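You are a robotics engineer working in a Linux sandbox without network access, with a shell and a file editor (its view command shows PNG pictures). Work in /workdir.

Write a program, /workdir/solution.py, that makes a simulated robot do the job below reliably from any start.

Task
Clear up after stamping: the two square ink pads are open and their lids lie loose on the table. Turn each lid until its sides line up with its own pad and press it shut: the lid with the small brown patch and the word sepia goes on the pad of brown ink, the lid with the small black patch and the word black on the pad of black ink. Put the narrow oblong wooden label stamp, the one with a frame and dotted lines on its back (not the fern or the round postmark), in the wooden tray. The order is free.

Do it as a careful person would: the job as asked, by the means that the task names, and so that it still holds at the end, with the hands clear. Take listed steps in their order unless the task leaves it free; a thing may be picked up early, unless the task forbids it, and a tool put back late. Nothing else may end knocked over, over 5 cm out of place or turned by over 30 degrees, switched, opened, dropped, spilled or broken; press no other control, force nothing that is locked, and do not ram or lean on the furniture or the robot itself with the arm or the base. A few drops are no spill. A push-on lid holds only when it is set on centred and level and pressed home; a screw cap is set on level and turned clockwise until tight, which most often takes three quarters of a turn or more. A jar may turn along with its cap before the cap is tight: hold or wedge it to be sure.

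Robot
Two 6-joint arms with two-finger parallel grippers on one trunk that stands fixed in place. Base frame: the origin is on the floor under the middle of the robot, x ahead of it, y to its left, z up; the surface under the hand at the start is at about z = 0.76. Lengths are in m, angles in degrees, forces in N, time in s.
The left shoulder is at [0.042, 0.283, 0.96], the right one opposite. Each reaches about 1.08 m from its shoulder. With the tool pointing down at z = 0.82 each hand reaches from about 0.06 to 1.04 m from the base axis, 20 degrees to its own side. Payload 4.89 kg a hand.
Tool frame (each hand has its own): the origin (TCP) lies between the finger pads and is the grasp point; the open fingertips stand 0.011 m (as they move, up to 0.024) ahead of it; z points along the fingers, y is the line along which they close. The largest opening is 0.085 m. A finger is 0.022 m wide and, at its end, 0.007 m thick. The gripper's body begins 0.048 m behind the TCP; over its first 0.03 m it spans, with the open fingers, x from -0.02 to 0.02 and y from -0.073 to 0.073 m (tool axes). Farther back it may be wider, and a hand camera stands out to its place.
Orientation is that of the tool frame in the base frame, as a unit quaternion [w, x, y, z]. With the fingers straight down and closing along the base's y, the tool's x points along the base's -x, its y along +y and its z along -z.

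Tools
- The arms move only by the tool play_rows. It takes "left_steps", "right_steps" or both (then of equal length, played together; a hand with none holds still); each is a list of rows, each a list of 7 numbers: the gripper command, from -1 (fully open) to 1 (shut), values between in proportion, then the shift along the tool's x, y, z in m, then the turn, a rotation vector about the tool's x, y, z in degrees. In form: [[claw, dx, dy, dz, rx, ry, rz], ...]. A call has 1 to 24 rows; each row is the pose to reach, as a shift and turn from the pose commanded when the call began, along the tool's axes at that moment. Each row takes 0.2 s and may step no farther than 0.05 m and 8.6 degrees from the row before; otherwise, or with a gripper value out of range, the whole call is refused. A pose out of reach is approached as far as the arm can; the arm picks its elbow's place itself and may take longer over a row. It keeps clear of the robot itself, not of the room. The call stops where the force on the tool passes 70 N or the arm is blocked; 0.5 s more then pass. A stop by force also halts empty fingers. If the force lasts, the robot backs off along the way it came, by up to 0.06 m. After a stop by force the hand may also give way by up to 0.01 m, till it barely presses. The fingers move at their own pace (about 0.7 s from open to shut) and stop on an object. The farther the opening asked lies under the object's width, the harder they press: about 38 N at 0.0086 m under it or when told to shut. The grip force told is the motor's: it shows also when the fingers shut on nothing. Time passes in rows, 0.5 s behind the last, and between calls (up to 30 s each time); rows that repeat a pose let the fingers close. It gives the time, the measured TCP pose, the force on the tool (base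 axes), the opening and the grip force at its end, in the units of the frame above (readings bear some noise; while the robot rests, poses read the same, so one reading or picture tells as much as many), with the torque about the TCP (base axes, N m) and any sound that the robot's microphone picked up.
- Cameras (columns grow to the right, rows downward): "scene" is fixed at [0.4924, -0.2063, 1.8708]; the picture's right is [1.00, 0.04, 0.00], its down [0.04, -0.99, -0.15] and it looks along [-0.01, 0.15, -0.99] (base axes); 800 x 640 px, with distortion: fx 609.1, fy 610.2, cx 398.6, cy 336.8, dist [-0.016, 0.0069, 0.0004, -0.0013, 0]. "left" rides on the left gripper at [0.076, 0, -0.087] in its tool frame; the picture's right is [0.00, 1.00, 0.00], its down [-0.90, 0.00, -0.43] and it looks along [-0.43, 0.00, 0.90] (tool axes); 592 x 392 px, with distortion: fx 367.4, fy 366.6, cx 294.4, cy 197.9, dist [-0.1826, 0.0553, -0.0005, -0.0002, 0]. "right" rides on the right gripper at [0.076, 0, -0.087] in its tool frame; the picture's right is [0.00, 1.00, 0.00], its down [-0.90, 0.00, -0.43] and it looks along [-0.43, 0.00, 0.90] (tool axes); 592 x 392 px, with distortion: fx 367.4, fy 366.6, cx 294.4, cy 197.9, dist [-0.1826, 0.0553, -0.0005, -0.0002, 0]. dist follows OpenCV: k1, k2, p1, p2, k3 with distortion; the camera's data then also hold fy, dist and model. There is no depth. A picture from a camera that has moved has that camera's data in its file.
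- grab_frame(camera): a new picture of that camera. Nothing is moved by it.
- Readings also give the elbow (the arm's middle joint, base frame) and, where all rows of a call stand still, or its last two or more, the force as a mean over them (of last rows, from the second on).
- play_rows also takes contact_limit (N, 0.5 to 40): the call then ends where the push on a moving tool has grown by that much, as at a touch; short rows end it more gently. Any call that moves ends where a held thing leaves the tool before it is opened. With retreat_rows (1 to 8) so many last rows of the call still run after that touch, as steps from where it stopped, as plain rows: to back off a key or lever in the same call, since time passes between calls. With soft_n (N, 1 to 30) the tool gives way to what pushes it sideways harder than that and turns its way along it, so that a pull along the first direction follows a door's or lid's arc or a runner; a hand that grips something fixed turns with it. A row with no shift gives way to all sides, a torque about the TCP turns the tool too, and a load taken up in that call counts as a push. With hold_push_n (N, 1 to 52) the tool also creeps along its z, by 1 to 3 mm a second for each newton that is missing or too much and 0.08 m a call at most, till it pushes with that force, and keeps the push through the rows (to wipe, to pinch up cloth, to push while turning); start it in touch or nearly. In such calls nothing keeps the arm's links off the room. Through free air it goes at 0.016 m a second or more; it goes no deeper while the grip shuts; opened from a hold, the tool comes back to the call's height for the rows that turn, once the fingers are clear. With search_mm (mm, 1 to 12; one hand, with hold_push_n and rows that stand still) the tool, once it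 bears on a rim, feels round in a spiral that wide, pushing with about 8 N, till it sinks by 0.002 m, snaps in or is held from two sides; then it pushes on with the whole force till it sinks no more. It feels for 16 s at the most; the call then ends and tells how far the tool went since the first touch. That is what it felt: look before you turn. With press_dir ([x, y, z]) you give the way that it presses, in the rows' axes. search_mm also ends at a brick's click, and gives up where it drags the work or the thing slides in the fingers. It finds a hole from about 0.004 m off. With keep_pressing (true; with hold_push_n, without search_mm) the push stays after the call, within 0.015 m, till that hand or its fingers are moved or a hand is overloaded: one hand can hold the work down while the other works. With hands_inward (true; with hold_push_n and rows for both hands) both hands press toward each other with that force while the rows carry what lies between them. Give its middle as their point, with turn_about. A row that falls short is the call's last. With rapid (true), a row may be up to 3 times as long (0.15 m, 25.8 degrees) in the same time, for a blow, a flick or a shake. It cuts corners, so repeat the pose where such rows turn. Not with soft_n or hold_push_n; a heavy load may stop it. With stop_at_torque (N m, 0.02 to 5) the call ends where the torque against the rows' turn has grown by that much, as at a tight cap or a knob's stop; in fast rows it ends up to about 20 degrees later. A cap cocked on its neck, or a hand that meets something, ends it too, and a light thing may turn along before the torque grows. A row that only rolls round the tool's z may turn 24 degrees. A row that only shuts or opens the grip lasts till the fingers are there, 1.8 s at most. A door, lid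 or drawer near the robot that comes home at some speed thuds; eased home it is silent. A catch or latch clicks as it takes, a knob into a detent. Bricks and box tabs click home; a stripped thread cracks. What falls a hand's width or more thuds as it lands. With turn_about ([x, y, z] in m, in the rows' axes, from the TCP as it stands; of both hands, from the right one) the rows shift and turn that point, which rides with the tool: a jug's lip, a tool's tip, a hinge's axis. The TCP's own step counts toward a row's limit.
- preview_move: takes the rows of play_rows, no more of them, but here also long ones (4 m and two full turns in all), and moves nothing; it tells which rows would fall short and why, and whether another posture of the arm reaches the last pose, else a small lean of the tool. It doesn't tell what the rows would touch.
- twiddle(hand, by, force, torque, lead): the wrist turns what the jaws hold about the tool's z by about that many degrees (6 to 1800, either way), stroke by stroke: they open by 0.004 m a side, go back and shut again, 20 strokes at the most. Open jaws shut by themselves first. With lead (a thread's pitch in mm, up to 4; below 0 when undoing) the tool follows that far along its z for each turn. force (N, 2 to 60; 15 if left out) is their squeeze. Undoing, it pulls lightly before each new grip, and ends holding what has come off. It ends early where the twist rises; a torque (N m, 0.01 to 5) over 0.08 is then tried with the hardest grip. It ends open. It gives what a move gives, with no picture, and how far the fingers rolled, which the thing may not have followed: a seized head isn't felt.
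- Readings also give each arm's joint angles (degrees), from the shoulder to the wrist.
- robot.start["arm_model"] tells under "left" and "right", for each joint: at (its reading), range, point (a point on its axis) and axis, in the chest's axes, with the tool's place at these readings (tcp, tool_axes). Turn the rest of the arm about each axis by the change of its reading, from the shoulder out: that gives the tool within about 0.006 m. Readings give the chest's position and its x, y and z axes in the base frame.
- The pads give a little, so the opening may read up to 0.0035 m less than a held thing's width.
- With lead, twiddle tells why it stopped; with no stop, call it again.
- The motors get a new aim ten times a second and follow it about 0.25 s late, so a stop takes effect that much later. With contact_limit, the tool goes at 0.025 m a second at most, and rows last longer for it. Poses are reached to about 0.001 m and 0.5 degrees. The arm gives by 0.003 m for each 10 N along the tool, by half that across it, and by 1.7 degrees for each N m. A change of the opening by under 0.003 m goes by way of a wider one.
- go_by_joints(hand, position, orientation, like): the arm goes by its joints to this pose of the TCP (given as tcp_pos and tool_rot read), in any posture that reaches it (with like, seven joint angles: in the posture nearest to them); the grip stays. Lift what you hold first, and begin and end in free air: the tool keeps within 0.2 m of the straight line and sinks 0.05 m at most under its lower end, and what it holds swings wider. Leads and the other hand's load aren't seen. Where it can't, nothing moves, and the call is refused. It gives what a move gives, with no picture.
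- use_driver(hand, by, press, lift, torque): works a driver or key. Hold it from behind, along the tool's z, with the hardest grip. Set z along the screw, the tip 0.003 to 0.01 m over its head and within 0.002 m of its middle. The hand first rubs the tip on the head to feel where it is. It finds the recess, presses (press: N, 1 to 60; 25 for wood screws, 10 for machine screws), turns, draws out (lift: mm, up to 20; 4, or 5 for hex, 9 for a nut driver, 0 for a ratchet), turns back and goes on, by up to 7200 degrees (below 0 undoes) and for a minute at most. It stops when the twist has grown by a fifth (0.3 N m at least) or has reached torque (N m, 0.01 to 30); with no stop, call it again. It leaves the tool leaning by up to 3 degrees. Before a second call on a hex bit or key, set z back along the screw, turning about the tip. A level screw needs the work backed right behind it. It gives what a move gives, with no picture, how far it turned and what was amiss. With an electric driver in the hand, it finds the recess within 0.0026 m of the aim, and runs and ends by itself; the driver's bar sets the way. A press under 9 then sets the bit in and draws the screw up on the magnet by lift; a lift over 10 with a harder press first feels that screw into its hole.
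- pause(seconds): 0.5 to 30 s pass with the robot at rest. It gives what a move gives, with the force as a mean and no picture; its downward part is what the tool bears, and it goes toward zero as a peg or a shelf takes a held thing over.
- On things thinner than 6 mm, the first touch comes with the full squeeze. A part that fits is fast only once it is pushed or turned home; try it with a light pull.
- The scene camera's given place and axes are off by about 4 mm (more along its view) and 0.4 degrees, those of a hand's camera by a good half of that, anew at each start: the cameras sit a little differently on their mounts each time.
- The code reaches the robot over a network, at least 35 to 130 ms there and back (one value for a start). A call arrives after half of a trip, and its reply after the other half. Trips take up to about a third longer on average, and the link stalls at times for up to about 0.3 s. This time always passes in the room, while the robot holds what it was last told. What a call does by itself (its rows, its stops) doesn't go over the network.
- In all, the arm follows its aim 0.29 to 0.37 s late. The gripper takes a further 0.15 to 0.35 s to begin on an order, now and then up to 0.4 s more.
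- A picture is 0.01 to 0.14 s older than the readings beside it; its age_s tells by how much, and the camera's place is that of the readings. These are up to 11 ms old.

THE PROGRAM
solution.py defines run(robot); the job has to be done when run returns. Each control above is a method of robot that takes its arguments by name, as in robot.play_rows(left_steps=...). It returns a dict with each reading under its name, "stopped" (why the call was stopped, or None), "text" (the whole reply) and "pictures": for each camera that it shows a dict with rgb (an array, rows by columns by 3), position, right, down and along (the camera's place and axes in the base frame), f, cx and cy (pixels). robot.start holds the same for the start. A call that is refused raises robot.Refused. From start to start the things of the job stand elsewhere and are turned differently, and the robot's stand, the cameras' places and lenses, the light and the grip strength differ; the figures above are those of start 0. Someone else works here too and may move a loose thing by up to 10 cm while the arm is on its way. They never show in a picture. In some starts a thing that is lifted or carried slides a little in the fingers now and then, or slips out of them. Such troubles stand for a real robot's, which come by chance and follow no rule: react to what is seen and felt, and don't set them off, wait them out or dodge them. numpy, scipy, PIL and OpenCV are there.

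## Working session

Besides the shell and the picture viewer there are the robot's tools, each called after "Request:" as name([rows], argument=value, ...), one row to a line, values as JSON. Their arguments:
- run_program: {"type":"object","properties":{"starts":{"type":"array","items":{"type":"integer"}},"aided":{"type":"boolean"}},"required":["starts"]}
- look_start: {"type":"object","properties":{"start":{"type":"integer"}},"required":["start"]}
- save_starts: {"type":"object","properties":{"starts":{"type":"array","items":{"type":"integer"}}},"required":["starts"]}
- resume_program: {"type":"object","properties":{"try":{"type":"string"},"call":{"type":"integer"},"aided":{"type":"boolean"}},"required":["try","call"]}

Start 0 reads:
time_s: 0.0
left_tcp_pos: [0.5908, 0.213, 1.0285]
left_tool_rot: [0.0, 0.0, 1.0, 0.0]
left_ft_force: [0.5, 0.2, -0.2]
left_ft_torque: [0.03, -0.01, 0.0]
left_finger_gap: 0.0849
left_grasp_force: 0.1
left_joint angles: [7.7, 10.4, 0.0, 95.6, 106.0, 90.0, 7.7]
left_elbow: [0.1333, 0.4041, 1.379]
right_tcp_pos: [0.5915, -0.2639, 1.0255]
right_tool_rot: [0.0, 0.0, 1.0, 0.0]
right_ft_force: [0.3, 0.4, 0.1]
right_ft_torque: [-0.01, -0.01, -0.03]
right_finger_gap: 0.0849
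right_grasp_force: 0.1
right_joint angles: [2.4, 8.4, 0.0, 98.3, 106.7, 90.0, 2.4]
right_elbow: [0.1227, -0.4098, 1.3802]
chest position: [-0.0, -0.0001, 0.9601]
chest axes: [[1.0, -0.0002, 0.0], [0.0002, 1.0, 0.0], [0.0, 0.0, 1.0]]
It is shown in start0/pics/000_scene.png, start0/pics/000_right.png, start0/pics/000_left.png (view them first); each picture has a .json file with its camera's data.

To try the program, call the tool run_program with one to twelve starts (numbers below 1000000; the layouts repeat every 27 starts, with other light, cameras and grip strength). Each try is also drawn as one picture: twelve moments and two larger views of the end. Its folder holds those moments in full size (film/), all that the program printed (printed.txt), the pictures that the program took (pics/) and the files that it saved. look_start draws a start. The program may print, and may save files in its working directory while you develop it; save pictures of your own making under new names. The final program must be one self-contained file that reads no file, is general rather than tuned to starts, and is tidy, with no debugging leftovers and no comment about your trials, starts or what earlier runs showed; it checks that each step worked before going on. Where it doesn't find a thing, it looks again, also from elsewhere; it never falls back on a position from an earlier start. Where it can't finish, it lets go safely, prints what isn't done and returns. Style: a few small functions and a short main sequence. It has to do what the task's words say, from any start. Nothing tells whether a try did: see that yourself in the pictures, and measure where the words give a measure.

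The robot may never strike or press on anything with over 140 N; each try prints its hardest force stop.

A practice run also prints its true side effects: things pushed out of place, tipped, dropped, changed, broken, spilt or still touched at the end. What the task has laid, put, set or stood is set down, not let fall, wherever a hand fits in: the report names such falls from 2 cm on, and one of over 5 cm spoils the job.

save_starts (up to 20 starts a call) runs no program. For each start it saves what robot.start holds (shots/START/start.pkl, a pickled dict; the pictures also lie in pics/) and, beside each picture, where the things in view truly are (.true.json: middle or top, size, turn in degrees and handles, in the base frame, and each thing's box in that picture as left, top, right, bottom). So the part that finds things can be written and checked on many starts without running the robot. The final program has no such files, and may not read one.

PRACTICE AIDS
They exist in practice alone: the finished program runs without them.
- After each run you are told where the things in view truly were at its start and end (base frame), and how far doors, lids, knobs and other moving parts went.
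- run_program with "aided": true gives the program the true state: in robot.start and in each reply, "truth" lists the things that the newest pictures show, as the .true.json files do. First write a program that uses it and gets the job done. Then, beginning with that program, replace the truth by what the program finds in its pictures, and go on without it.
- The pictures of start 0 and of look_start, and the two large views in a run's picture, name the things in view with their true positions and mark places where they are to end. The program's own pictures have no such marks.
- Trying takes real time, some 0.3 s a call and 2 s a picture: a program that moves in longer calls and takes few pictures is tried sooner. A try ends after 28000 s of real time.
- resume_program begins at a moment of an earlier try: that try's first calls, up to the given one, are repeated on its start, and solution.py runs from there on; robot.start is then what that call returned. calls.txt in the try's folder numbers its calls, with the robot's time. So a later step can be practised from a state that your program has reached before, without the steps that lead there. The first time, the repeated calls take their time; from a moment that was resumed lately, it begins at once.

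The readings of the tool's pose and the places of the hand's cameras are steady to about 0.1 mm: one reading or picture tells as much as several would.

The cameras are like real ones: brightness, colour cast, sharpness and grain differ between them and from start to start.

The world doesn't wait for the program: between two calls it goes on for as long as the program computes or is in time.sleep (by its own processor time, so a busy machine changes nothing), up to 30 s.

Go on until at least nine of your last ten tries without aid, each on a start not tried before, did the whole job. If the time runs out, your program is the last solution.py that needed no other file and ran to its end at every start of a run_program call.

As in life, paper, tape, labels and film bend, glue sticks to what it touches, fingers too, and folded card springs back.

```bash
cd /workdir; ls -laR . | head -50; cat start0/pics/*.json; nproc; free -g; python3 -c "import cv2, scipy, numpy; print(cv2.__version__, scipy.__version__, numpy.__version__)"; python3 --version
```

```text
.:
total 16
drwxr-xr-x  4 agent agent 4096 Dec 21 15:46 .
drwxr-xr-x 22 root  root  4096 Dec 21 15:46 ..
drwxr-xr-x  2 agent agent 4096 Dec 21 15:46 pics
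drwxr-xr-x  3 agent agent 4096 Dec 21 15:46 start0

./pics:
total 8
drwxr-xr-x 2 agent agent 4096 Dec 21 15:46 .
drwxr-xr-x 4 agent agent 4096 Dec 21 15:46 ..

./start0:
total 12
drwxr-xr-x 3 agent agent 4096 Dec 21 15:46 .
drwxr-xr-x 4 agent agent 4096 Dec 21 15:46 ..
drwxr-xr-x 2 agent agent 4096 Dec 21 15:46 pics

./start0/pics:
total 1336
drwxr-xr-x 2 agent agent   4096 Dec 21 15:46 .
drwxr-xr-x 3 agent agent   4096 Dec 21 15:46 ..
-rw-r--r-- 1 agent agent    276 Jan  1  1970 000_left.json
-rw-r--r-- 1 agent agent 323415 Jan  1  1970 000_left.png
-rw-r--r-- 1 agent agent    278 Jan  1  1970 000_right.json
-rw-r--r-- 1 agent agent 320092 Jan  1  1970 000_right.png
-rw-r--r-- 1 agent agent    274 Jan  1  1970 000_scene.json
-rw-r--r-- 1 agent agent 698871 Jan  1  1970 000_scene.png
{"position": [0.5155, 0.2141, 1.1161], "right": [0.0003, 1.0, -0.0008], "down": [0.9024, 0.0001, 0.4311], "along": [0.4311, -0.0009, -0.9024], "f": 367.4, "cx": 294.4, "cy": 197.9, "fy": 366.6, "dist": [-0.1826, 0.0553, -0.0005, -0.0002, 0], "model": "radial", "age_s": 0.018}{"position": [0.5155, -0.2631, 1.1124], "right": [0.0006, 1.0, -0.0001], "down": [0.9024, -0.0005, 0.4308], "along": [0.4308, -0.0003, -0.9024], "f": 367.4, "cx": 294.4, "cy": 197.9, "fy": 366.6, "dist": [-0.1826, 0.0553, -0.0005, -0.0002, 0], "model": "radial", "age_s": 0.034}{"position": [0.4924, -0.2063, 1.8708], "right": [0.9993, 0.037, 0.0], "down": [0.0366, -0.9872, -0.155], "along": [-0.0057, 0.1548, -0.9879], "f": 609.1, "cx": 398.6, "cy": 336.8, "fy": 610.2, "dist": [-0.016, 0.0069, 0.0004, -0.0013, 0], "model": "radial", "age_s": 0.101}2
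               total        used        free      shared  buff/cache   available
Mem:               3           0           3           0           0           3
Swap:              0           0           0
4.12.0 1.16.1 2.3.5
Python 3.13.15
```

View /workdir/start0/pics/000_scene.png

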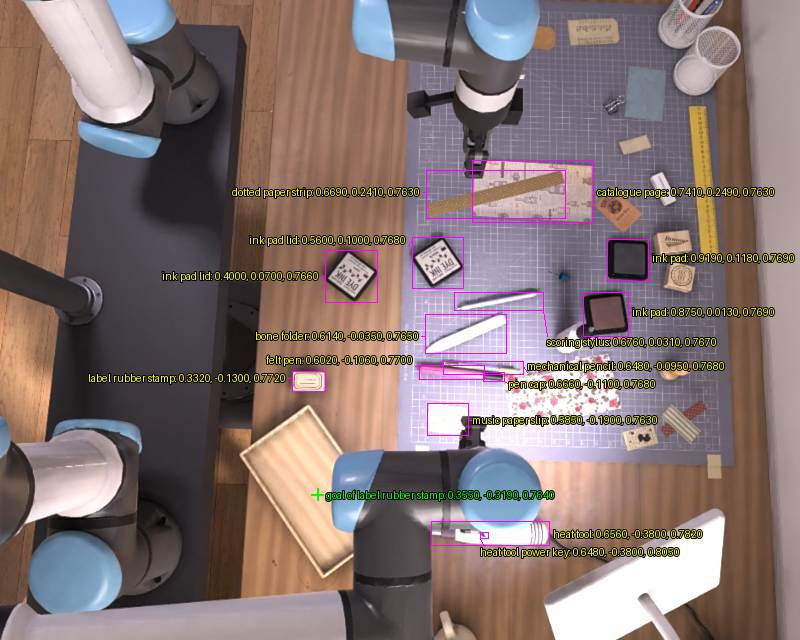

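View /workdir/start0/pics/000_right.png

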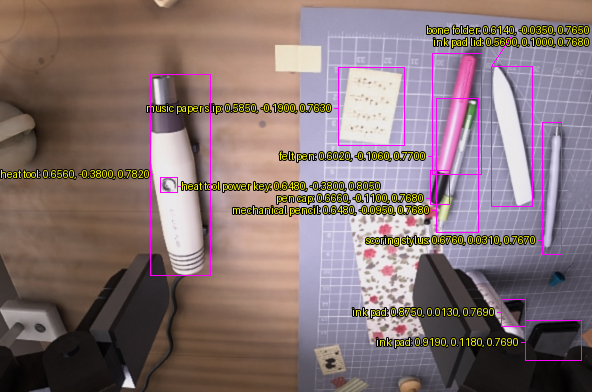

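View /workdir/start0/pics/000_left.png

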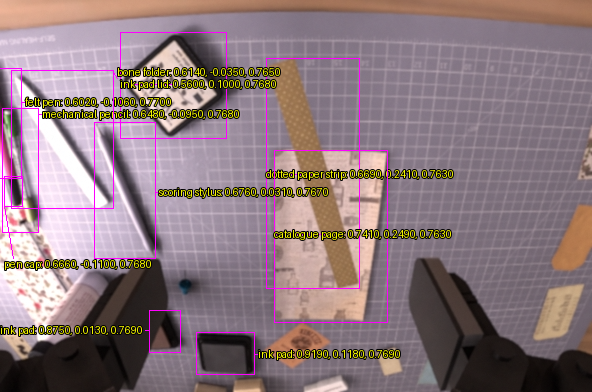

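Request:
save_starts(starts=[0,1,2,3,4,5,6,7,8,9,10,11,12,13,14,15,16,17,18,19])

```text
shots/0: start.pkl, pics/000_scene.true.json, pics/000_right.true.json, pics/000_left.true.json
shots/1: start.pkl, pics/000_scene.true.json, pics/000_right.true.json, pics/000_left.true.json
shots/2: start.pkl, pics/000_scene.true.json, pics/000_right.true.json, pics/000_left.true.json
shots/3: start.pkl, pics/000_scene.true.json, pics/000_right.true.json, pics/000_left.true.json
shots/4: start.pkl, pics/000_scene.true.json, pics/000_right.true.json, pics/000_left.true.json
shots/5: start.pkl, pics/000_scene.true.json, pics/000_right.true.json, pics/000_left.true.json
shots/6: start.pkl, pics/000_scene.true.json, pics/000_right.true.json, pics/000_left.true.json
shots/7: start.pkl, pics/000_scene.true.json, pics/000_right.true.json, pics/000_left.true.json
shots/8: start.pkl, pics/000_scene.true.json, pics/000_right.true.json, pics/000_left.true.json
shots/9: start.pkl, pics/000_scene.true.json, pics/000_right.true.json, pics/000_left.true.json
shots/10: start.pkl, pics/000_scene.true.json, pics/000_right.true.json, pics/000_left.true.json
shots/11: start.pkl, pics/000_scene.true.json, pics/000_right.true.json, pics/000_left.true.json
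shots/12: start.pkl, pics/000_scene.true.json, pics/000_right.true.json, pics/000_left.true.json
shots/13: start.pkl, pics/000_scene.true.json, pics/000_right.true.json, pics/000_left.true.json
shots/14: start.pkl, pics/000_scene.true.json, pics/000_right.true.json, pics/000_left.true.json
shots/15: start.pkl, pics/000_scene.true.json, pics/000_right.true.json, pics/000_left.true.json
shots/16: start.pkl, pics/000_scene.true.json, pics/000_right.true.json, pics/000_left.true.json
shots/17: start.pkl, pics/000_scene.true.json, pics/000_right.true.json, pics/000_left.true.json
shots/18: start.pkl, pics/000_scene.true.json, pics/000_right.true.json, pics/000_left.true.json
shots/19: start.pkl, pics/000_scene.true.json, pics/000_right.true.json, pics/000_left.true.json
```

Request:
save_starts(starts=[20,21,22,23,24,25,26,27,28,29,30,31,32,33,34,35,36,37,38,39])

```text
shots/20: start.pkl, pics/000_scene.true.json, pics/000_right.true.json, pics/000_left.true.json
shots/21: start.pkl, pics/000_scene.true.json, pics/000_right.true.json, pics/000_left.true.json
shots/22: start.pkl, pics/000_scene.true.json, pics/000_right.true.json, pics/000_left.true.json
shots/23: start.pkl, pics/000_scene.true.json, pics/000_right.true.json, pics/000_left.true.json
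shots/24: start.pkl, pics/000_scene.true.json, pics/000_right.true.json, pics/000_left.true.json
shots/25: start.pkl, pics/000_scene.true.json, pics/000_right.true.json, pics/000_left.true.json
shots/26: start.pkl, pics/000_scene.true.json, pics/000_right.true.json, pics/000_left.true.json
shots/27: start.pkl, pics/000_scene.true.json, pics/000_right.true.json, pics/000_left.true.json
shots/28: start.pkl, pics/000_scene.true.json, pics/000_right.true.json, pics/000_left.true.json
shots/29: start.pkl, pics/000_scene.true.json, pics/000_right.true.json, pics/000_left.true.json
shots/30: start.pkl, pics/000_scene.true.json, pics/000_right.true.json, pics/000_left.true.json
shots/31: start.pkl, pics/000_scene.true.json, pics/000_right.true.json, pics/000_left.true.json
shots/32: start.pkl, pics/000_scene.true.json, pics/000_right.true.json, pics/000_left.true.json
shots/33: start.pkl, pics/000_scene.true.json, pics/000_right.true.json, pics/000_left.true.json
shots/34: start.pkl, pics/000_scene.true.json, pics/000_right.true.json, pics/000_left.true.json
shots/35: start.pkl, pics/000_scene.true.json, pics/000_right.true.json, pics/000_left.true.json
shots/36: start.pkl, pics/000_scene.true.json, pics/000_right.true.json, pics/000_left.true.json
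shots/37: start.pkl, pics/000_scene.true.json, pics/000_right.true.json, pics/000_left.true.json
shots/38: start.pkl, pics/000_scene.true.json, pics/000_right.true.json, pics/000_left.true.json
shots/39: start.pkl, pics/000_scene.true.json, pics/000_right.true.json, pics/000_left.true.json
```

```bash
cd /workdir; ls -R shots/0; cat shots/0/pics/000_scene.true.json; python3 -c "
import pickle
d=pickle.load(open('shots/0/start.pkl','rb'))
for k,v in d.items():
    if k=='pictures':
        for c,p in v.items():
            print(c,{kk:(vv.shape if kk=='rgb' else vv) for kk,vv in p.items()})
    else: print(k,repr(v))
"
```

```text
shots/0:
pics
start.pkl

shots/0/pics:
000_left.json
000_left.png
000_left.true.json
000_right.json
000_right.png
000_right.true.json
000_scene.json
000_scene.png
000_scene.true.json
{"time_s": 0.0, "things": [{"name": "label rubber stamp", "centre": [0.332, -0.13, 0.772], "size": [0.056, 0.034, 0.025], "yaw": 1.0, "tilt": 0, "foot_top_z": [0.76, 0.785], "box": [292, 371, 325, 391]}, {"name": "paper tray", "top": [0.355, -0.319, 0.764], "size": [0.136, 0.246], "yaw": -142.0}, {"name": "ink pad", "centre": [0.919, 0.118, 0.769], "size": [0.076, 0.076, 0.014], "yaw": -92.0, "tilt": 0, "foot_top_z": [0.762, 0.775], "box": [607, 239, 648, 281]}, {"name": "ink pad", "centre": [0.875, 0.013, 0.769], "size": [0.076, 0.076, 0.014], "yaw": 98.0, "tilt": 0, "foot_top_z": [0.762, 0.775], "box": [583, 292, 628, 336]}, {"name": "heat tool power key", "centre": [0.648, -0.38, 0.805], "handles": [[0.648, -0.38, 0.807]], "moves": "slides", "axis": [0.0, 0.0, -1.0], "now": -0.0, "shut_open": [0.0, 0.002], "box": [480, 532, 488, 538]}, {"name": "music paper slip", "centre": [0.585, -0.19, 0.763], "corners": [[0.622, -0.169, 0.763], [0.553, -0.162, 0.763], [0.548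, -0.211, 0.763], [0.617, -0.219, 0.763]], "top_z": 0.763, "box": [427, 403, 468, 435]}, {"name": "dotted paper strip", "centre": [0.669, 0.241, 0.763], "corners": [[0.802, 0.267, 0.763], [0.795, 0.293, 0.763], [0.536, 0.215, 0.762], [0.544, 0.189, 0.762]], "top_z": 0.763, "box": [426, 170, 565, 218]}, {"name": "heat tool", "centre": [0.656, -0.38, 0.782], "size": [0.208, 0.044, 0.045], "yaw": 180.0, "tilt": 0, "foot_top_z": [0.76, 0.804], "box": [431, 521, 549, 545]}, {"name": "ink pad lid", "centre": [0.56, 0.1, 0.768], "size": [0.074, 0.074, 0.012], "yaw": -55.0, "tilt": 0, "foot_top_z": [0.762, 0.773], "box": [412, 237, 463, 288]}, {"name": "felt pen", "centre": [0.602, -0.106, 0.77], "size": [0.018, 0.015, 0.142], "yaw": 87.0, "tilt": 91, "foot_top_z": [0.759, 0.781], "box": [419, 365, 484, 379]}, {"name": "catalogue page", "centre": [0.741, 0.249, 0.763], "corners": [[0.853, 0.189, 0.765], [0.855, 0.302, 0.765], [0.629, 0.308, 0.765], [0.626, 0.195, 0.765]], "top_z": 0.765, "box": [472, 160, 593, 222]}, {"name": "pen cap", "centre": [0.666, -0.11, 0.768], "size": [0.013, 0.013, 0.036], "yaw": 87.0, "tilt": 91, "foot_top_z": [0.76, 0.777], "box": [483, 372, 504, 381]}, {"name": "mechanical pencil", "centre": [0.648, -0.095, 0.768], "size": [0.148, 0.01, 0.012], "yaw": -5.0, "tilt": 1, "foot_top_z": [0.761, 0.775], "box": [443, 361, 523, 374]}, {"name": "scoring stylus", "centre": [0.676, 0.031, 0.767], "size": [0.169, 0.01, 0.01], "yaw": -167.0, "tilt": 0, "foot_top_z": [0.762, 0.772], "box": [454, 292, 543, 310]}, {"name": "bone folder", "centre": [0.614, -0.035, 0.765], "size": [0.162, 0.021, 0.006], "yaw": -155.0, "tilt": 2, "foot_top_z": [0.762, 0.768], "box": [425, 314, 506, 353]}, {"name": "ink pad lid", "centre": [0.4, 0.07, 0.766], "size": [0.074, 0.074, 0.012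], "yaw": -125.0, "tilt": 0, "foot_top_z": [0.76, 0.771], "box": [325, 250, 377, 302]}]}stopped None
text 'time_s: 0.0\nleft_tcp_pos: [0.5908, 0.213, 1.0285]\nleft_tool_rot: [0.0, 0.0, 1.0, 0.0]\nleft_ft_force: [0.5, 0.2, -0.2]\nleft_ft_torque: [0.03, -0.01, 0.0]\nleft_finger_gap: 0.0849\nleft_grasp_force: 0.1\nleft_joint angles: [7.7, 10.4, 0.0, 95.6, 106.0, 90.0, 7.7]\nleft_elbow: [0.1333, 0.4041, 1.379]\nright_tcp_pos: [0.5915, -0.2639, 1.0255]\nright_tool_rot: [0.0, 0.0, 1.0, 0.0]\nright_ft_force: [0.3, 0.4, 0.1]\nright_ft_torque: [-0.01, -0.01, -0.03]\nright_finger_gap: 0.0849\nright_grasp_force: 0.1\nright_joint angles: [2.4, 8.4, 0.0, 98.3, 106.7, 90.0, 2.4]\nright_elbow: [0.1227, -0.4098, 1.3802]\nchest position: [-0.0, -0.0001, 0.9601]\nchest axes: [[1.0, -0.0002, 0.0], [0.0002, 1.0, 0.0], [0.0, 0.0, 1.0]]'
time_s 0.0
left_tcp_pos [0.5908, 0.213, 1.0285]
left_tool_rot [0.0, 0.0, 1.0, 0.0]
left_ft_force [0.5, 0.2, -0.2]
left_ft_torque [0.03, -0.01, 0.0]
left_finger_gap 0.0849
left_grasp_force 0.1
left_joint angles [7.7, 10.4, 0.0, 95.6, 106.0, 90.0, 7.7]
left_elbow [0.1333, 0.4041, 1.379]
right_tcp_pos [0.5915, -0.2639, 1.0255]
right_tool_rot [0.0, 0.0, 1.0, 0.0]
right_ft_force [0.3, 0.4, 0.1]
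right_ft_torque [-0.01, -0.01, -0.03]
right_finger_gap 0.0849
right_grasp_force 0.1
right_joint angles [2.4, 8.4, 0.0, 98.3, 106.7, 90.0, 2.4]
right_elbow [0.1227, -0.4098, 1.3802]
chest position [-0.0, -0.0001, 0.9601]
chest axes [[1.0, -0.0002, 0.0], [0.0002, 1.0, 0.0], [0.0, 0.0, 1.0]]
scene {'position': array([ 0.4924, -0.2063,  1.8708]), 'right': array([0.9993, 0.037 , 0.    ]), 'down': array([ 0.0366, -0.9872, -0.155 ]), 'along': array([-0.0057,  0.1548, -0.9879]), 'f': 609.1, 'cx': 398.6, 'cy': 336.8, 'fy': 610.2, 'dist': array([-0.016 ,  0.0069,  0.0004, -0.0013,  0.    ]), 'model': 'radial', 'age_s': 0.101, 'rgb': (640, 800, 3)}
right {'position': array([ 0.5155, -0.2631,  1.1124]), 'right': array([ 6.e-04,  1.e+00, -1.e-04]), 'down': array([ 9.024e-01, -5.000e-04,  4.308e-01]), 'along': array([ 4.308e-01, -3.000e-04, -9.024e-01]), 'f': 367.4, 'cx': 294.4, 'cy': 197.9, 'fy': 366.6, 'dist': array([-0.1826,  0.0553, -0.0005, -0.0002,  0.    ]), 'model': 'radial', 'age_s': 0.034, 'rgb': (392, 592, 3)}
left {'position': array([0.5155, 0.2141, 1.1161]), 'right': array([ 3.e-04,  1.e+00, -8.e-04]), 'down': array([9.024e-01, 1.000e-04, 4.311e-01]), 'along': array([ 4.311e-01, -9.000e-04, -9.024e-01]), 'f': 367.4, 'cx': 294.4, 'cy': 197.9, 'fy': 366.6, 'dist': array([-0.1826,  0.0553, -0.0005, -0.0002,  0.    ]), 'model': 'radial', 'age_s': 0.018, 'rgb': (392, 592, 3)}
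arm_model {'left': {'at': [7.69, 10.37, 0.0, 95.57, 105.96, 89.98, 7.69], 'range': [[-170.0, 170.0], [-95.0, 112.0], [0.0, 0.0], [2.0, 164.0], [-66.0, 273.0], [-170.0, 170.0], [-175.0, 175.0]], 'point': [[0.06, 0.42, 0.0], [0.0415, 0.2832, 0.0], [0.0415, 0.2832, 0.0], [0.1349, 0.4028, 0.4181], [0.5084, 0.3524, 0.3104], [0.4915, 0.2266, 0.3104], [0.5906, 0.2131, 0.2104]], 'axis': [[0.0, 0.0, -1.0], [0.1337, 0.991, 0.0], [0.0, 0.0, 0.0], [0.1337, 0.991, 0.0], [-0.1337, -0.991, 0.0], [0.991, -0.1337, 0.0003], [-0.0003, 0.0003, 1.0]], 'slides': [False, False, False, False, False, False, False], 'tcp': [0.5906, 0.2131, 0.0684], 'tool_axes': [[-1.0, 0.0, -0.0003], [0.0, 1.0, -0.0003], [0.0003, -0.0003, -1.0]]}, 'right': {'at': [2.39, 8.41, 0.0, 98.33, 106.74, 90.0, 2.4], 'range': [[-170.0, 170.0], [-95.0, 112.0], [0.0, 0.0], [2.0, 164.0], [-66.0, 273.0], [-170.0, 170.0], [-175.0, 175.0]], 'point': [[0.06, -0.42, 0.0], [0.0543, -0.2821, 0.0], [0.0543, -0.2821, 0.0], [0.1218, -0.4104, 0.4204], [0.4969, -0.3948, 0.3075], [0.4916, -0.2679, 0.3075], [0.5915, -0.2637, 0.2075]], 'axis': [[0.0, 0.0, 1.0], [-0.0417, 0.9991, 0.0], [0.0, 0.0, 0.0], [-0.0417, 0.9991, 0.0], [0.0417, -0.9991, 0.0], [-0.9991, -0.0417, 0.0], [0.0, -0.0001, -1.0]], 'slides': [False, False, False, False, False, False, False], 'tcp': [0.5915, -0.2637, 0.0655], 'tool_axes': [[-1.0, 0.0002, 0.0], [0.0002, 1.0, -0.0001], [0.0, -0.0001, -1.0]]}}
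```

```bash
cd /workdir; mkdir -p dev; cat > dev/mont.py <<'E'
import cv2, numpy as np, sys
def mont(ims, cols):
    h=max(i.shape[0] for i in ims); w=max(i.shape[1] for i in ims)
    rows=(len(ims)+cols-1)//cols
    M=np.zeros((rows*h,cols*w,3),np.uint8)
    for k,i in enumerate(ims):
        M[(k//cols)*h:(k//cols)*h+i.shape[0],(k%cols)*w:(k%cols)*w+i.shape[1]]=i
    return M
E
python3 -c "
import sys; sys.path.insert(0,'dev')
from mont import *
for g in range(5):
    ims=[]
    for s in range(g*6,g*6+6):
        im=cv2.imread(f'shots/{s}/pics/000_scene.png'); cv2.putText(im,str(s),(10,30),0,1,(0,255,0),2); ims.append(im)
    cv2.imwrite(f'dev/m{g}.png',mont(ims,3))
"
python3 -c "
import json
for s in range(40):
    T=json.load(open(f'shots/{s}/pics/000_scene.true.json'))['things']
    o=[]
    for n in ['label rubber stamp','paper tray','ink pad','ink pad lid']:
        for t in T:
            if t['name']==n: o.append(n[-5:]+str((t.get('centre') or t.get('top')))+str(int(t['yaw'])))
    print(s,' '.join(o).replace(', ',',').replace('0.','.'))
"
```

```text
0 stamp[.332,-.13,.772]1  tray[.355,-.319,.764]-142 k pad[.919,.118,.769]-92 k pad[.875,.013,.769]98 d lid[.56,.1,.768]-55 d lid[.4,.07,.766]-125
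1 stamp[.387,-.074,.772]-138  tray[.347,-.371,.764]-25 k pad[.881,.093,.769]-84 k pad[.898,-.012,.769]-85
2 stamp[.352,-.026,.772]-71  tray[.333,-.478,.764]17 k pad[.851,.14,.769]-8 k pad[.823,.032,.769]-177 d lid[.51,.15,.768]-55
3 stamp[.354,-.018,.772]138  tray[.352,-.359,.764]50 k pad[.919,.168,.769]-92 k pad[.889,.062,.769]80 d lid[.56,.15,.768]-55
4 stamp[.344,-.106,.772]-136  tray[.326,-.465,.764]-55 k pad[.854,.166,.769]-114 k pad[.867,.045,.769]32 d lid[.51,.15,.768]-55
5 stamp[.422,-.098,.774]-42  tray[.307,-.37,.764]-26 k pad[.869,.118,.769]-92 k pad[.861,-.013,.769]-104 d lid[.51,.1,.768]-55
6 stamp[.295,.053,.772]-56  tray[.374,-.161,.765]149 k pad[.919,.118,.769]-92 k pad[.932,-.005,.769]-169 d lid[.56,.1,.768]-55
7 stamp[.341,.068,.772]7  tray[.366,-.296,.764]-105 k pad[.912,.188,.769]-173 k pad[.898,.088,.769]-85
8 stamp[.421,.013,.772]-43  tray[.341,-.35,.764]-8 k pad[.919,.168,.769]-92 k pad[.898,.038,.769]-85 d lid[.56,.15,.768]-55
9 stamp[.256,-.082,.772]-174  tray[.374,-.306,.764]146 k pad[.88,.216,.769]92 k pad[.898,.088,.769]-85 d lid[.56,.2,.768]-55
10 stamp[.221,.057,.772]-116  tray[.29,-.326,.764]-174 k pad[.869,.218,.769]-92 k pad[.883,.098,.769]73 d lid[.51,.2,.768]-55
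11 stamp[.251,.02,.772]26  tray[.379,-.324,.765]4 k pad[.846,.121,.769]-3 k pad[.844,.006,.769]101 d lid[.51,.1,.768]-55
12 stamp[.253,-.263,.772]129  tray[.416,-.439,.764]-9 k pad[.884,.116,.769]-66 k pad[.898,-.012,.769]-85 d lid[.56,.1,.768]-55 d lid[.4,.07,.766]-125
13 stamp[.289,.047,.772]77  tray[.358,-.229,.765]80 k pad[.879,.103,.769]156 k pad[.898,-.012,.769]-85 d lid[.56,.1,.768]-55
14 stamp[.21,-.022,.772]-31  tray[.319,-.258,.764]101 k pad[.837,.193,.769]64 k pad[.848,.088,.769]-85 d lid[.51,.2,.768]-55 d lid[.35,.17,.766]-125
15 stamp[.272,-.048,.772]147  tray[.367,-.279,.764]-118 k pad[.919,.168,.769]-92 k pad[.906,.066,.769]-82 d lid[.56,.15,.768]-55
16 stamp[.332,-.008,.772]-127  tray[.363,-.186,.764]99 k pad[.919,.218,.769]-92 k pad[.907,.104,.769]58 d lid[.56,.2,.768]-55
17 stamp[.234,-.014,.772]-85  tray[.292,-.263,.764]174 k pad[.831,.265,.769]116 k pad[.861,.155,.769]-179
18 stamp[.217,.121,.772]95  tray[.373,-.375,.764]10 k pad[.829,.104,.769]62 k pad[.884,-.004,.769]178 d lid[.51,.1,.768]-55
19 stamp[.227,.098,.772]-32  tray[.327,-.143,.764]-172 k pad[.869,.168,.769]-92 k pad[.868,.047,.769]12
20 stamp[.204,-.026,.772]-127  tray[.284,-.308,.764]162 k pad[.852,.152,.769]10 k pad[.864,.048,.769]-96
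21 stamp[.404,-.211,.772]-158  tray[.335,-.347,.764]-80 k pad[.901,.166,.769]132 k pad[.881,.042,.769]-81 d lid[.56,.15,.768]-55
22 stamp[.4,-.078,.772]-82  tray[.343,-.449,.764]-92 k pad[.84,.166,.769]-121 k pad[.834,.034,.769]-179
23 stamp[.355,.001,.772]2  tray[.362,-.343,.764]18 k pad[.919,.168,.769]-92 k pad[.893,.046,.769]121 d lid[.56,.15,.768]-55
24 stamp[.244,.162,.772]178  tray[.33,-.166,.764]26 k pad[.845,.169,.769]24 k pad[.84,.049,.769]103
25 stamp[.356,-.054,.772]-172  tray[.304,-.284,.764]167 k pad[.892,.155,.769]-64 k pad[.898,.038,.769]-85 d lid[.56,.15,.768]-55
26 stamp[.386,-.076,.772]116  tray[.338,-.325,.764]62 k pad[.919,.218,.769]-92 k pad[.886,.11,.769]7 d lid[.56,.2,.768]-55
27 stamp[.332,-.13,.772]1  tray[.355,-.319,.764]-142 k pad[.919,.118,.769]-92 k pad[.875,.013,.769]98 d lid[.56,.1,.768]-55 d lid[.4,.07,.766]-125
28 stamp[.387,-.074,.772]-138  tray[.347,-.371,.764]-25 k pad[.881,.093,.769]-84 k pad[.898,-.012,.769]-85 d lid[.56,.1,.768]-55
29 stamp[.352,-.026,.772]-71  tray[.333,-.478,.764]17 k pad[.851,.14,.769]-8 k pad[.823,.032,.769]-177 d lid[.51,.15,.768]-55
30 stamp[.354,-.018,.772]138  tray[.352,-.359,.764]50 k pad[.919,.168,.769]-92 k pad[.889,.062,.769]80 d lid[.56,.15,.768]-55 d lid[.4,.12,.766]-125
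31 stamp[.344,-.106,.772]-136  tray[.326,-.465,.764]-55 k pad[.854,.166,.769]-114 k pad[.867,.045,.769]32 d lid[.51,.15,.768]-55 d lid[.35,.12,.766]-125
32 stamp[.422,-.098,.774]-42  tray[.307,-.37,.764]-26 k pad[.869,.118,.769]-92 k pad[.861,-.013,.769]-103 d lid[.51,.1,.768]-55
33 stamp[.295,.053,.772]-56  tray[.374,-.161,.765]149 k pad[.919,.118,.769]-92 k pad[.932,-.005,.769]-169 d lid[.56,.1,.768]-55
34 stamp[.341,.068,.772]7  tray[.366,-.296,.764]-105 k pad[.912,.188,.769]-173 k pad[.898,.088,.769]-85 d lid[.56,.2,.768]-55
35 stamp[.421,.013,.772]-43  tray[.341,-.35,.764]-8 k pad[.919,.168,.769]-92 k pad[.898,.038,.769]-85
36 stamp[.256,-.082,.772]-174  tray[.374,-.306,.764]146 k pad[.88,.216,.769]92 k pad[.898,.088,.769]-85 d lid[.56,.2,.768]-55 d lid[.4,.17,.766]-125
37 stamp[.221,.057,.772]-116  tray[.29,-.326,.764]-174 k pad[.869,.218,.769]-92 k pad[.883,.098,.769]73 d lid[.51,.2,.768]-55
38 stamp[.251,.02,.772]26  tray[.379,-.324,.765]4 k pad[.846,.121,.769]-4 k pad[.844,.006,.769]101
39 stamp[.253,-.263,.772]129  tray[.416,-.439,.764]-9 k pad[.884,.116,.769]-66 k pad[.898,-.012,.769]-85 d lid[.56,.1,.768]-55 d lid[.4,.07,.766]-125
```

View /workdir/dev/m0.png

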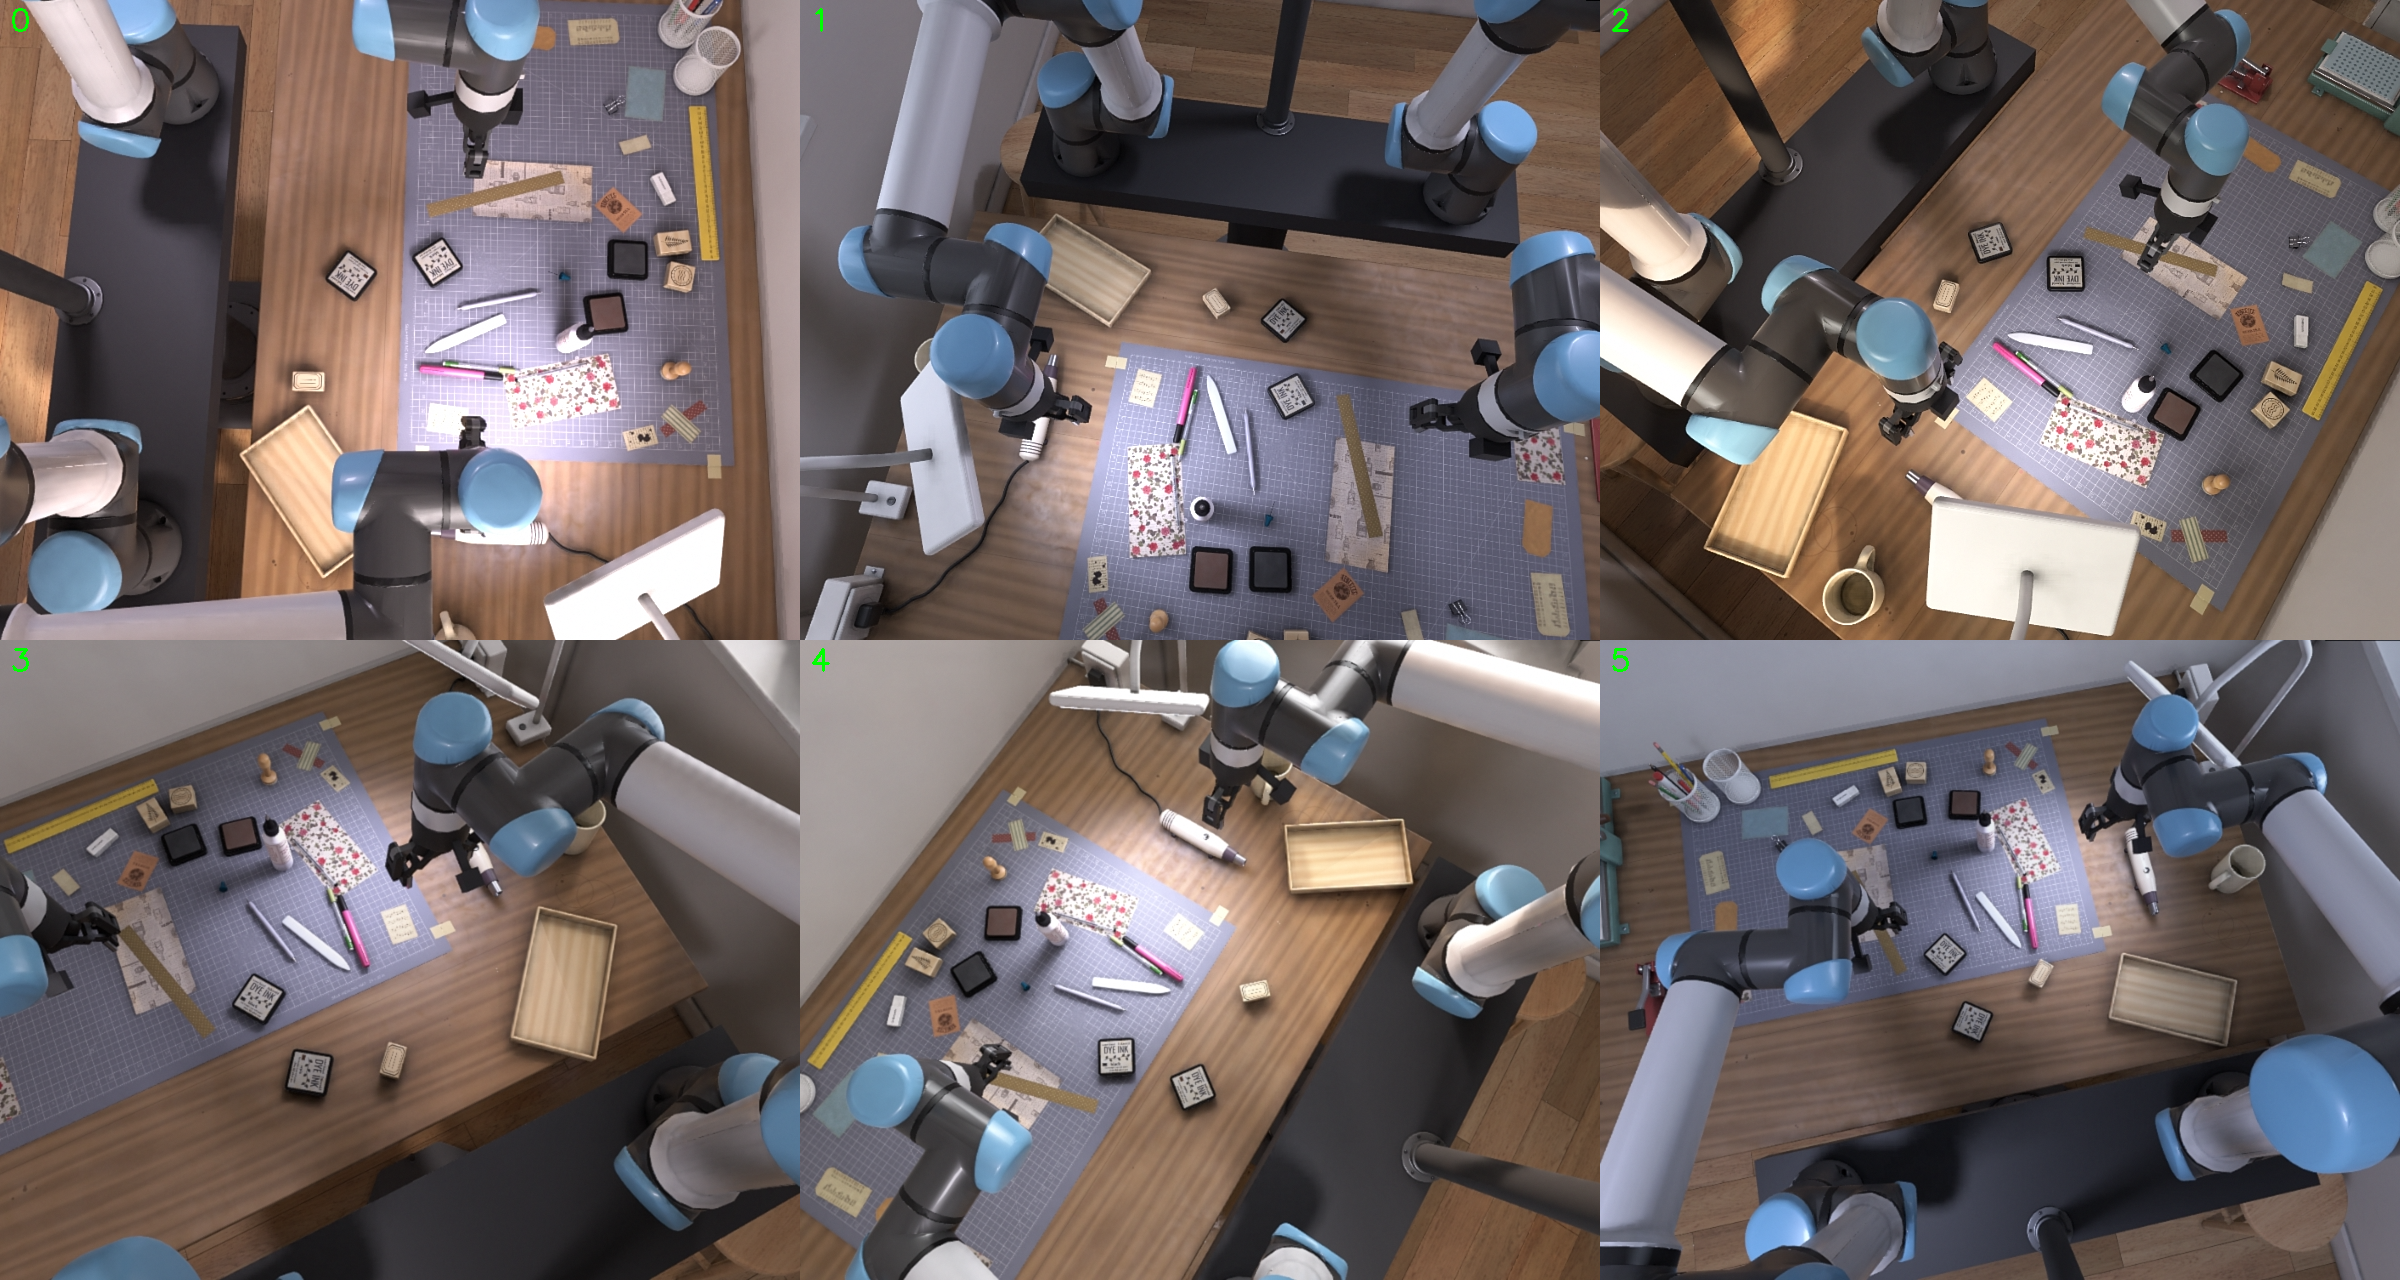

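```bash
cd /workdir; cat > dev/geo.py <<'E'
import cv2, numpy as np, pickle, json
from mont import mont
def project(p, P):
    P=np.asarray(P,float)
    d=P-np.asarray(p['position'])
    z=d@np.asarray(p['along']); x=d@np.asarray(p['right'])/z; y=d@np.asarray(p['down'])/z
    k1,k2,p1,p2,k3=p['dist']
    r2=x*x+y*y
    s=1+k1*r2+k2*r2*r2+k3*r2**3
    xd=x*s+2*p1*x*y+p2*(r2+2*x*x); yd=y*s+p1*(r2+2*y*y)+2*p2*x*y
    return np.stack([p['f']*xd+p['cx'],p['fy']*yd+p['cy']],-1)
def ortho(p,x0,x1,y0,y1,z,res):
    # up = +x, left = +y
    xs=np.arange(x1,x0,-res); ys=np.arange(y1,y0,-res)
    X,Y=np.meshgrid(xs,ys,indexing='ij')
    uv=project(p,np.stack([X,Y,np.full_like(X,z)],-1)).astype(np.float32)
    return cv2.remap(p['rgb'],uv[...,0],uv[...,1],cv2.INTER_CUBIC)
def load(s): return pickle.load(open(f'/workdir/shots/{s}/start.pkl','rb'))
def truth(s,c='scene'): return json.load(open(f'/workdir/shots/{s}/pics/000_{c}.true.json'))['things']
E
cd dev; python3 -c "
from geo import *
for g in range(3):
    ims=[]
    for s in range(g*9,g*9+9):
        im=ortho(load(s)['pictures']['scene'],0.1,1.1,-0.7,0.5,0.77,0.0018)[...,::-1].copy(); cv2.putText(im,str(s),(10,30),0,1,(0,255,0),2); ims.append(im)
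    cv2.imwrite(f'm{g}.png',mont(ims,3))
for s in range(40):
    d=load(s); p=d['pictures']['scene']; print(s,p['position'],p['along'],p['f'],d['left_tcp_pos'],d['right_tcp_pos'],d['pictures']['left']['f'],d['pictures']['left']['rgb'].shape,p['rgb'].shape)
"
```

```text
0 [ 0.4924 -0.2063  1.8708] [-0.0057  0.1548 -0.9879] 609.1 [0.5908, 0.213, 1.0285] [0.5915, -0.2639, 1.0255] 367.4 (392, 592, 3) (640, 800, 3)
1 [ 0.8324 -0.0389  1.8082] [-0.332  -0.0512 -0.9419] 537.9 [0.6506, 0.2891, 1.0621] [0.7056, -0.2904, 1.0253] 367.4 (392, 592, 3) (640, 800, 3)
2 [ 0.7059 -0.357   1.8662] [-0.1961  0.272  -0.9421] 622.2 [0.645, 0.1933, 0.9625] [0.5044, -0.2446, 1.0048] 367.4 (392, 592, 3) (640, 800, 3)
3 [0.1681 0.0629 1.8114] [ 0.2915 -0.1387 -0.9465] 608.5 [0.6311, 0.3318, 1.0217] [0.5334, -0.1725, 1.0383] 367.4 (392, 592, 3) (640, 800, 3)
4 [0.3308 0.1206 1.8444] [ 0.1094 -0.1769 -0.9781] 539.7 [0.6194, 0.2947, 0.9847] [0.5359, -0.3053, 1.0408] 367.4 (392, 592, 3) (640, 800, 3)
5 [0.2405 0.0386 1.825 ] [ 0.1792 -0.0382 -0.9831] 482.1 [0.5198, 0.21, 0.9905] [0.6204, -0.265, 0.9951] 367.4 (392, 592, 3) (640, 800, 3)
6 [0.289  0.0723 1.8306] [ 0.1668 -0.0861 -0.9822] 542.5 [0.5643, 0.2713, 0.9909] [0.5848, -0.1536, 0.9773] 367.4 (392, 592, 3) (640, 800, 3)
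7 [0.2218 0.1247 1.8458] [ 0.2447 -0.1206 -0.9621] 587.3 [0.6924, 0.4087, 1.0428] [0.5936, -0.1972, 1.0048] 367.4 (392, 592, 3) (640, 800, 3)
8 [0.3735 0.066  1.8649] [ 0.0392 -0.1116 -0.993 ] 464.0 [0.6375, 0.3068, 1.0075] [0.5783, -0.2687, 1.0625] 367.4 (392, 592, 3) (640, 800, 3)
9 [0.2816 0.0282 1.8723] [ 0.1494 -0.0409 -0.9879] 559.6 [0.6867, 0.3404, 1.0081] [0.5424, -0.1407, 1.0582] 367.4 (392, 592, 3) (640, 800, 3)
10 [0.2095 0.2275 1.8346] [ 0.2288 -0.1301 -0.9647] 591.8 [0.5102, 0.3164, 1.0268] [0.5492, -0.1118, 1.0247] 367.4 (392, 592, 3) (640, 800, 3)
11 [ 0.1184 -0.0643  1.8142] [ 3.029e-01  2.000e-04 -9.530e-01] 504.5 [0.6142, 0.2407, 1.0514] [0.504, -0.2452, 0.9645] 367.4 (392, 592, 3) (640, 800, 3)
12 [ 0.3576 -0.1286  1.9157] [ 0.0886  0.0762 -0.9932] 501.9 [0.5506, 0.1041, 1.0571] [0.6386, -0.3257, 0.9905] 367.4 (392, 592, 3) (640, 800, 3)
13 [ 0.2316 -0.0139  1.8088] [ 0.2394  0.007  -0.9709] 486.7 [0.59, 0.2523, 1.017] [0.6155, -0.2368, 1.0478] 367.4 (392, 592, 3) (640, 800, 3)
14 [0.2646 0.1331 1.8557] [ 0.1397 -0.0815 -0.9868] 652.5 [0.565, 0.3347, 0.9657] [0.5996, -0.2156, 1.0265] 367.4 (392, 592, 3) (640, 800, 3)
15 [0.2108 0.0733 1.8439] [ 0.2271 -0.1188 -0.9666] 615.0 [0.632, 0.295, 0.9994] [0.5239, -0.1995, 1.0223] 367.4 (392, 592, 3) (640, 800, 3)
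16 [0.4968 0.1439 1.8581] [ 0.0322 -0.1179 -0.9925] 587.0 [0.6628, 0.362, 1.0366] [0.5527, -0.0933, 1.0678] 367.4 (392, 592, 3) (640, 800, 3)
17 [0.3908 0.1115 1.8891] [ 0.0281 -0.1373 -0.9901] 551.9 [0.5973, 0.4394, 1.0573] [0.5562, -0.0676, 0.9669] 367.4 (392, 592, 3) (640, 800, 3)
18 [0.3968 0.2518 1.8485] [ 0.0156 -0.3744 -0.9271] 584.7 [0.5649, 0.2357, 1.0484] [0.658, -0.2899, 1.0541] 367.4 (392, 592, 3) (640, 800, 3)
19 [0.4062 0.2765 1.8418] [ 0.048  -0.3077 -0.9503] 571.9 [0.6207, 0.4263, 0.976] [0.53, -0.1835, 1.0246] 367.4 (392, 592, 3) (640, 800, 3)
20 [0.1761 0.1747 1.8216] [ 0.253  -0.1141 -0.9607] 553.1 [0.6827, 0.3909, 1.0162] [0.6086, -0.2645, 1.0191] 367.4 (392, 592, 3) (640, 800, 3)
21 [ 0.2533 -0.146   1.8414] [ 0.2017  0.1182 -0.9723] 445.1 [0.6724, 0.207, 0.9882] [0.5183, -0.2126, 1.0299] 367.4 (392, 592, 3) (640, 800, 3)
22 [0.312  0.0082 1.8807] [ 0.1316 -0.1067 -0.9855] 531.5 [0.6676, 0.3273, 0.9831] [0.531, -0.1795, 0.9804] 367.4 (392, 592, 3) (640, 800, 3)
23 [ 0.3119 -0.0707  1.8565] [ 0.2056  0.0026 -0.9786] 523.3 [0.6111, 0.2559, 1.0514] [0.5513, -0.2494, 0.9766] 367.4 (392, 592, 3) (640, 800, 3)
24 [0.5852 0.3799 1.7793] [-0.1759 -0.3635 -0.9148] 663.5 [0.5787, 0.4245, 1.047] [0.5951, -0.1782, 0.9753] 367.4 (392, 592, 3) (640, 800, 3)
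25 [0.2009 0.0812 1.8178] [ 0.2861 -0.1005 -0.9529] 617.5 [0.651, 0.2879, 1.0298] [0.6097, -0.1995, 1.0074] 367.4 (392, 592, 3) (640, 800, 3)
26 [ 0.4072 -0.2199  1.8751] [ 0.0042  0.2053 -0.9787] 557.0 [0.6903, 0.3183, 1.0409] [0.5262, -0.1926, 1.0228] 367.4 (392, 592, 3) (640, 800, 3)
27 [0.3279 0.1181 1.8284] [ 0.1745 -0.1329 -0.9756] 652.1 [0.5405, 0.1486, 1.0165] [0.6542, -0.318, 1.0315] 367.4 (392, 592, 3) (640, 800, 3)
28 [0.274 0.029 1.796] [ 0.1807 -0.0667 -0.9813] 523.2 [0.5854, 0.2066, 1.0543] [0.6076, -0.326, 0.9758] 367.4 (392, 592, 3) (640, 800, 3)
29 [0.3641 0.071  1.8539] [ 0.1326 -0.2618 -0.956 ] 457.5 [0.6102, 0.1822, 0.9843] [0.6125, -0.2757, 1.0021] 367.4 (392, 592, 3) (640, 800, 3)
30 [ 0.0604 -0.1083  2.1493] [ 0.3545  0.0255 -0.9347] 771.4 [0.604, 0.3066, 0.9678] [0.5041, -0.2453, 1.044] 367.4 (392, 592, 3) (640, 800, 3)
31 [0.1817 0.048  1.8092] [ 0.2109 -0.0261 -0.9771] 455.2 [0.5371, 0.2538, 0.97] [0.5245, -0.1976, 1.0376] 367.4 (392, 592, 3) (640, 800, 3)
32 [ 0.2804 -0.2316  2.2008] [ 0.091   0.1302 -0.9873] 706.4 [0.6333, 0.2359, 1.061] [0.48, -0.2898, 1.0573] 367.4 (392, 592, 3) (640, 800, 3)
33 [ 0.4032 -0.0829  1.8532] [ 0.0528  0.103  -0.9933] 655.5 [0.5439, 0.3323, 1.0047] [0.6412, -0.2453, 1.0369] 367.4 (392, 592, 3) (640, 800, 3)
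34 [0.3295 0.073  1.8678] [ 0.1553 -0.0312 -0.9874] 535.2 [0.6883, 0.3757, 1.0386] [0.6236, -0.1798, 1.0351] 367.4 (392, 592, 3) (640, 800, 3)
35 [0.2461 0.1478 1.8539] [ 0.2455 -0.1153 -0.9625] 638.7 [0.698, 0.3957, 1.0309] [0.6711, -0.2079, 0.9629] 367.4 (392, 592, 3) (640, 800, 3)
36 [ 0.2598 -0.0662  1.8737] [ 0.1939  0.0508 -0.9797] 471.8 [0.5641, 0.3289, 1.0282] [0.5184, -0.2131, 1.0616] 367.4 (392, 592, 3) (640, 800, 3)
37 [0.4689 0.1918 1.8711] [-0.0486 -0.2291 -0.9722] 615.3 [0.6717, 0.3704, 1.0446] [0.5375, -0.1582, 1.0651] 367.4 (392, 592, 3) (640, 800, 3)
38 [ 0.1936 -0.0348  1.8199] [ 0.2342  0.0121 -0.9721] 482.7 [0.6698, 0.355, 0.9656] [0.5154, -0.2205, 1.0244] 367.4 (392, 592, 3) (640, 800, 3)
39 [0.2097 0.0336 1.8556] [ 0.2025 -0.0987 -0.9743] 599.8 [0.522, 0.2039, 1.0669] [0.5417, -0.2744, 0.9694] 367.4 (392, 592, 3) (640, 800, 3)
```

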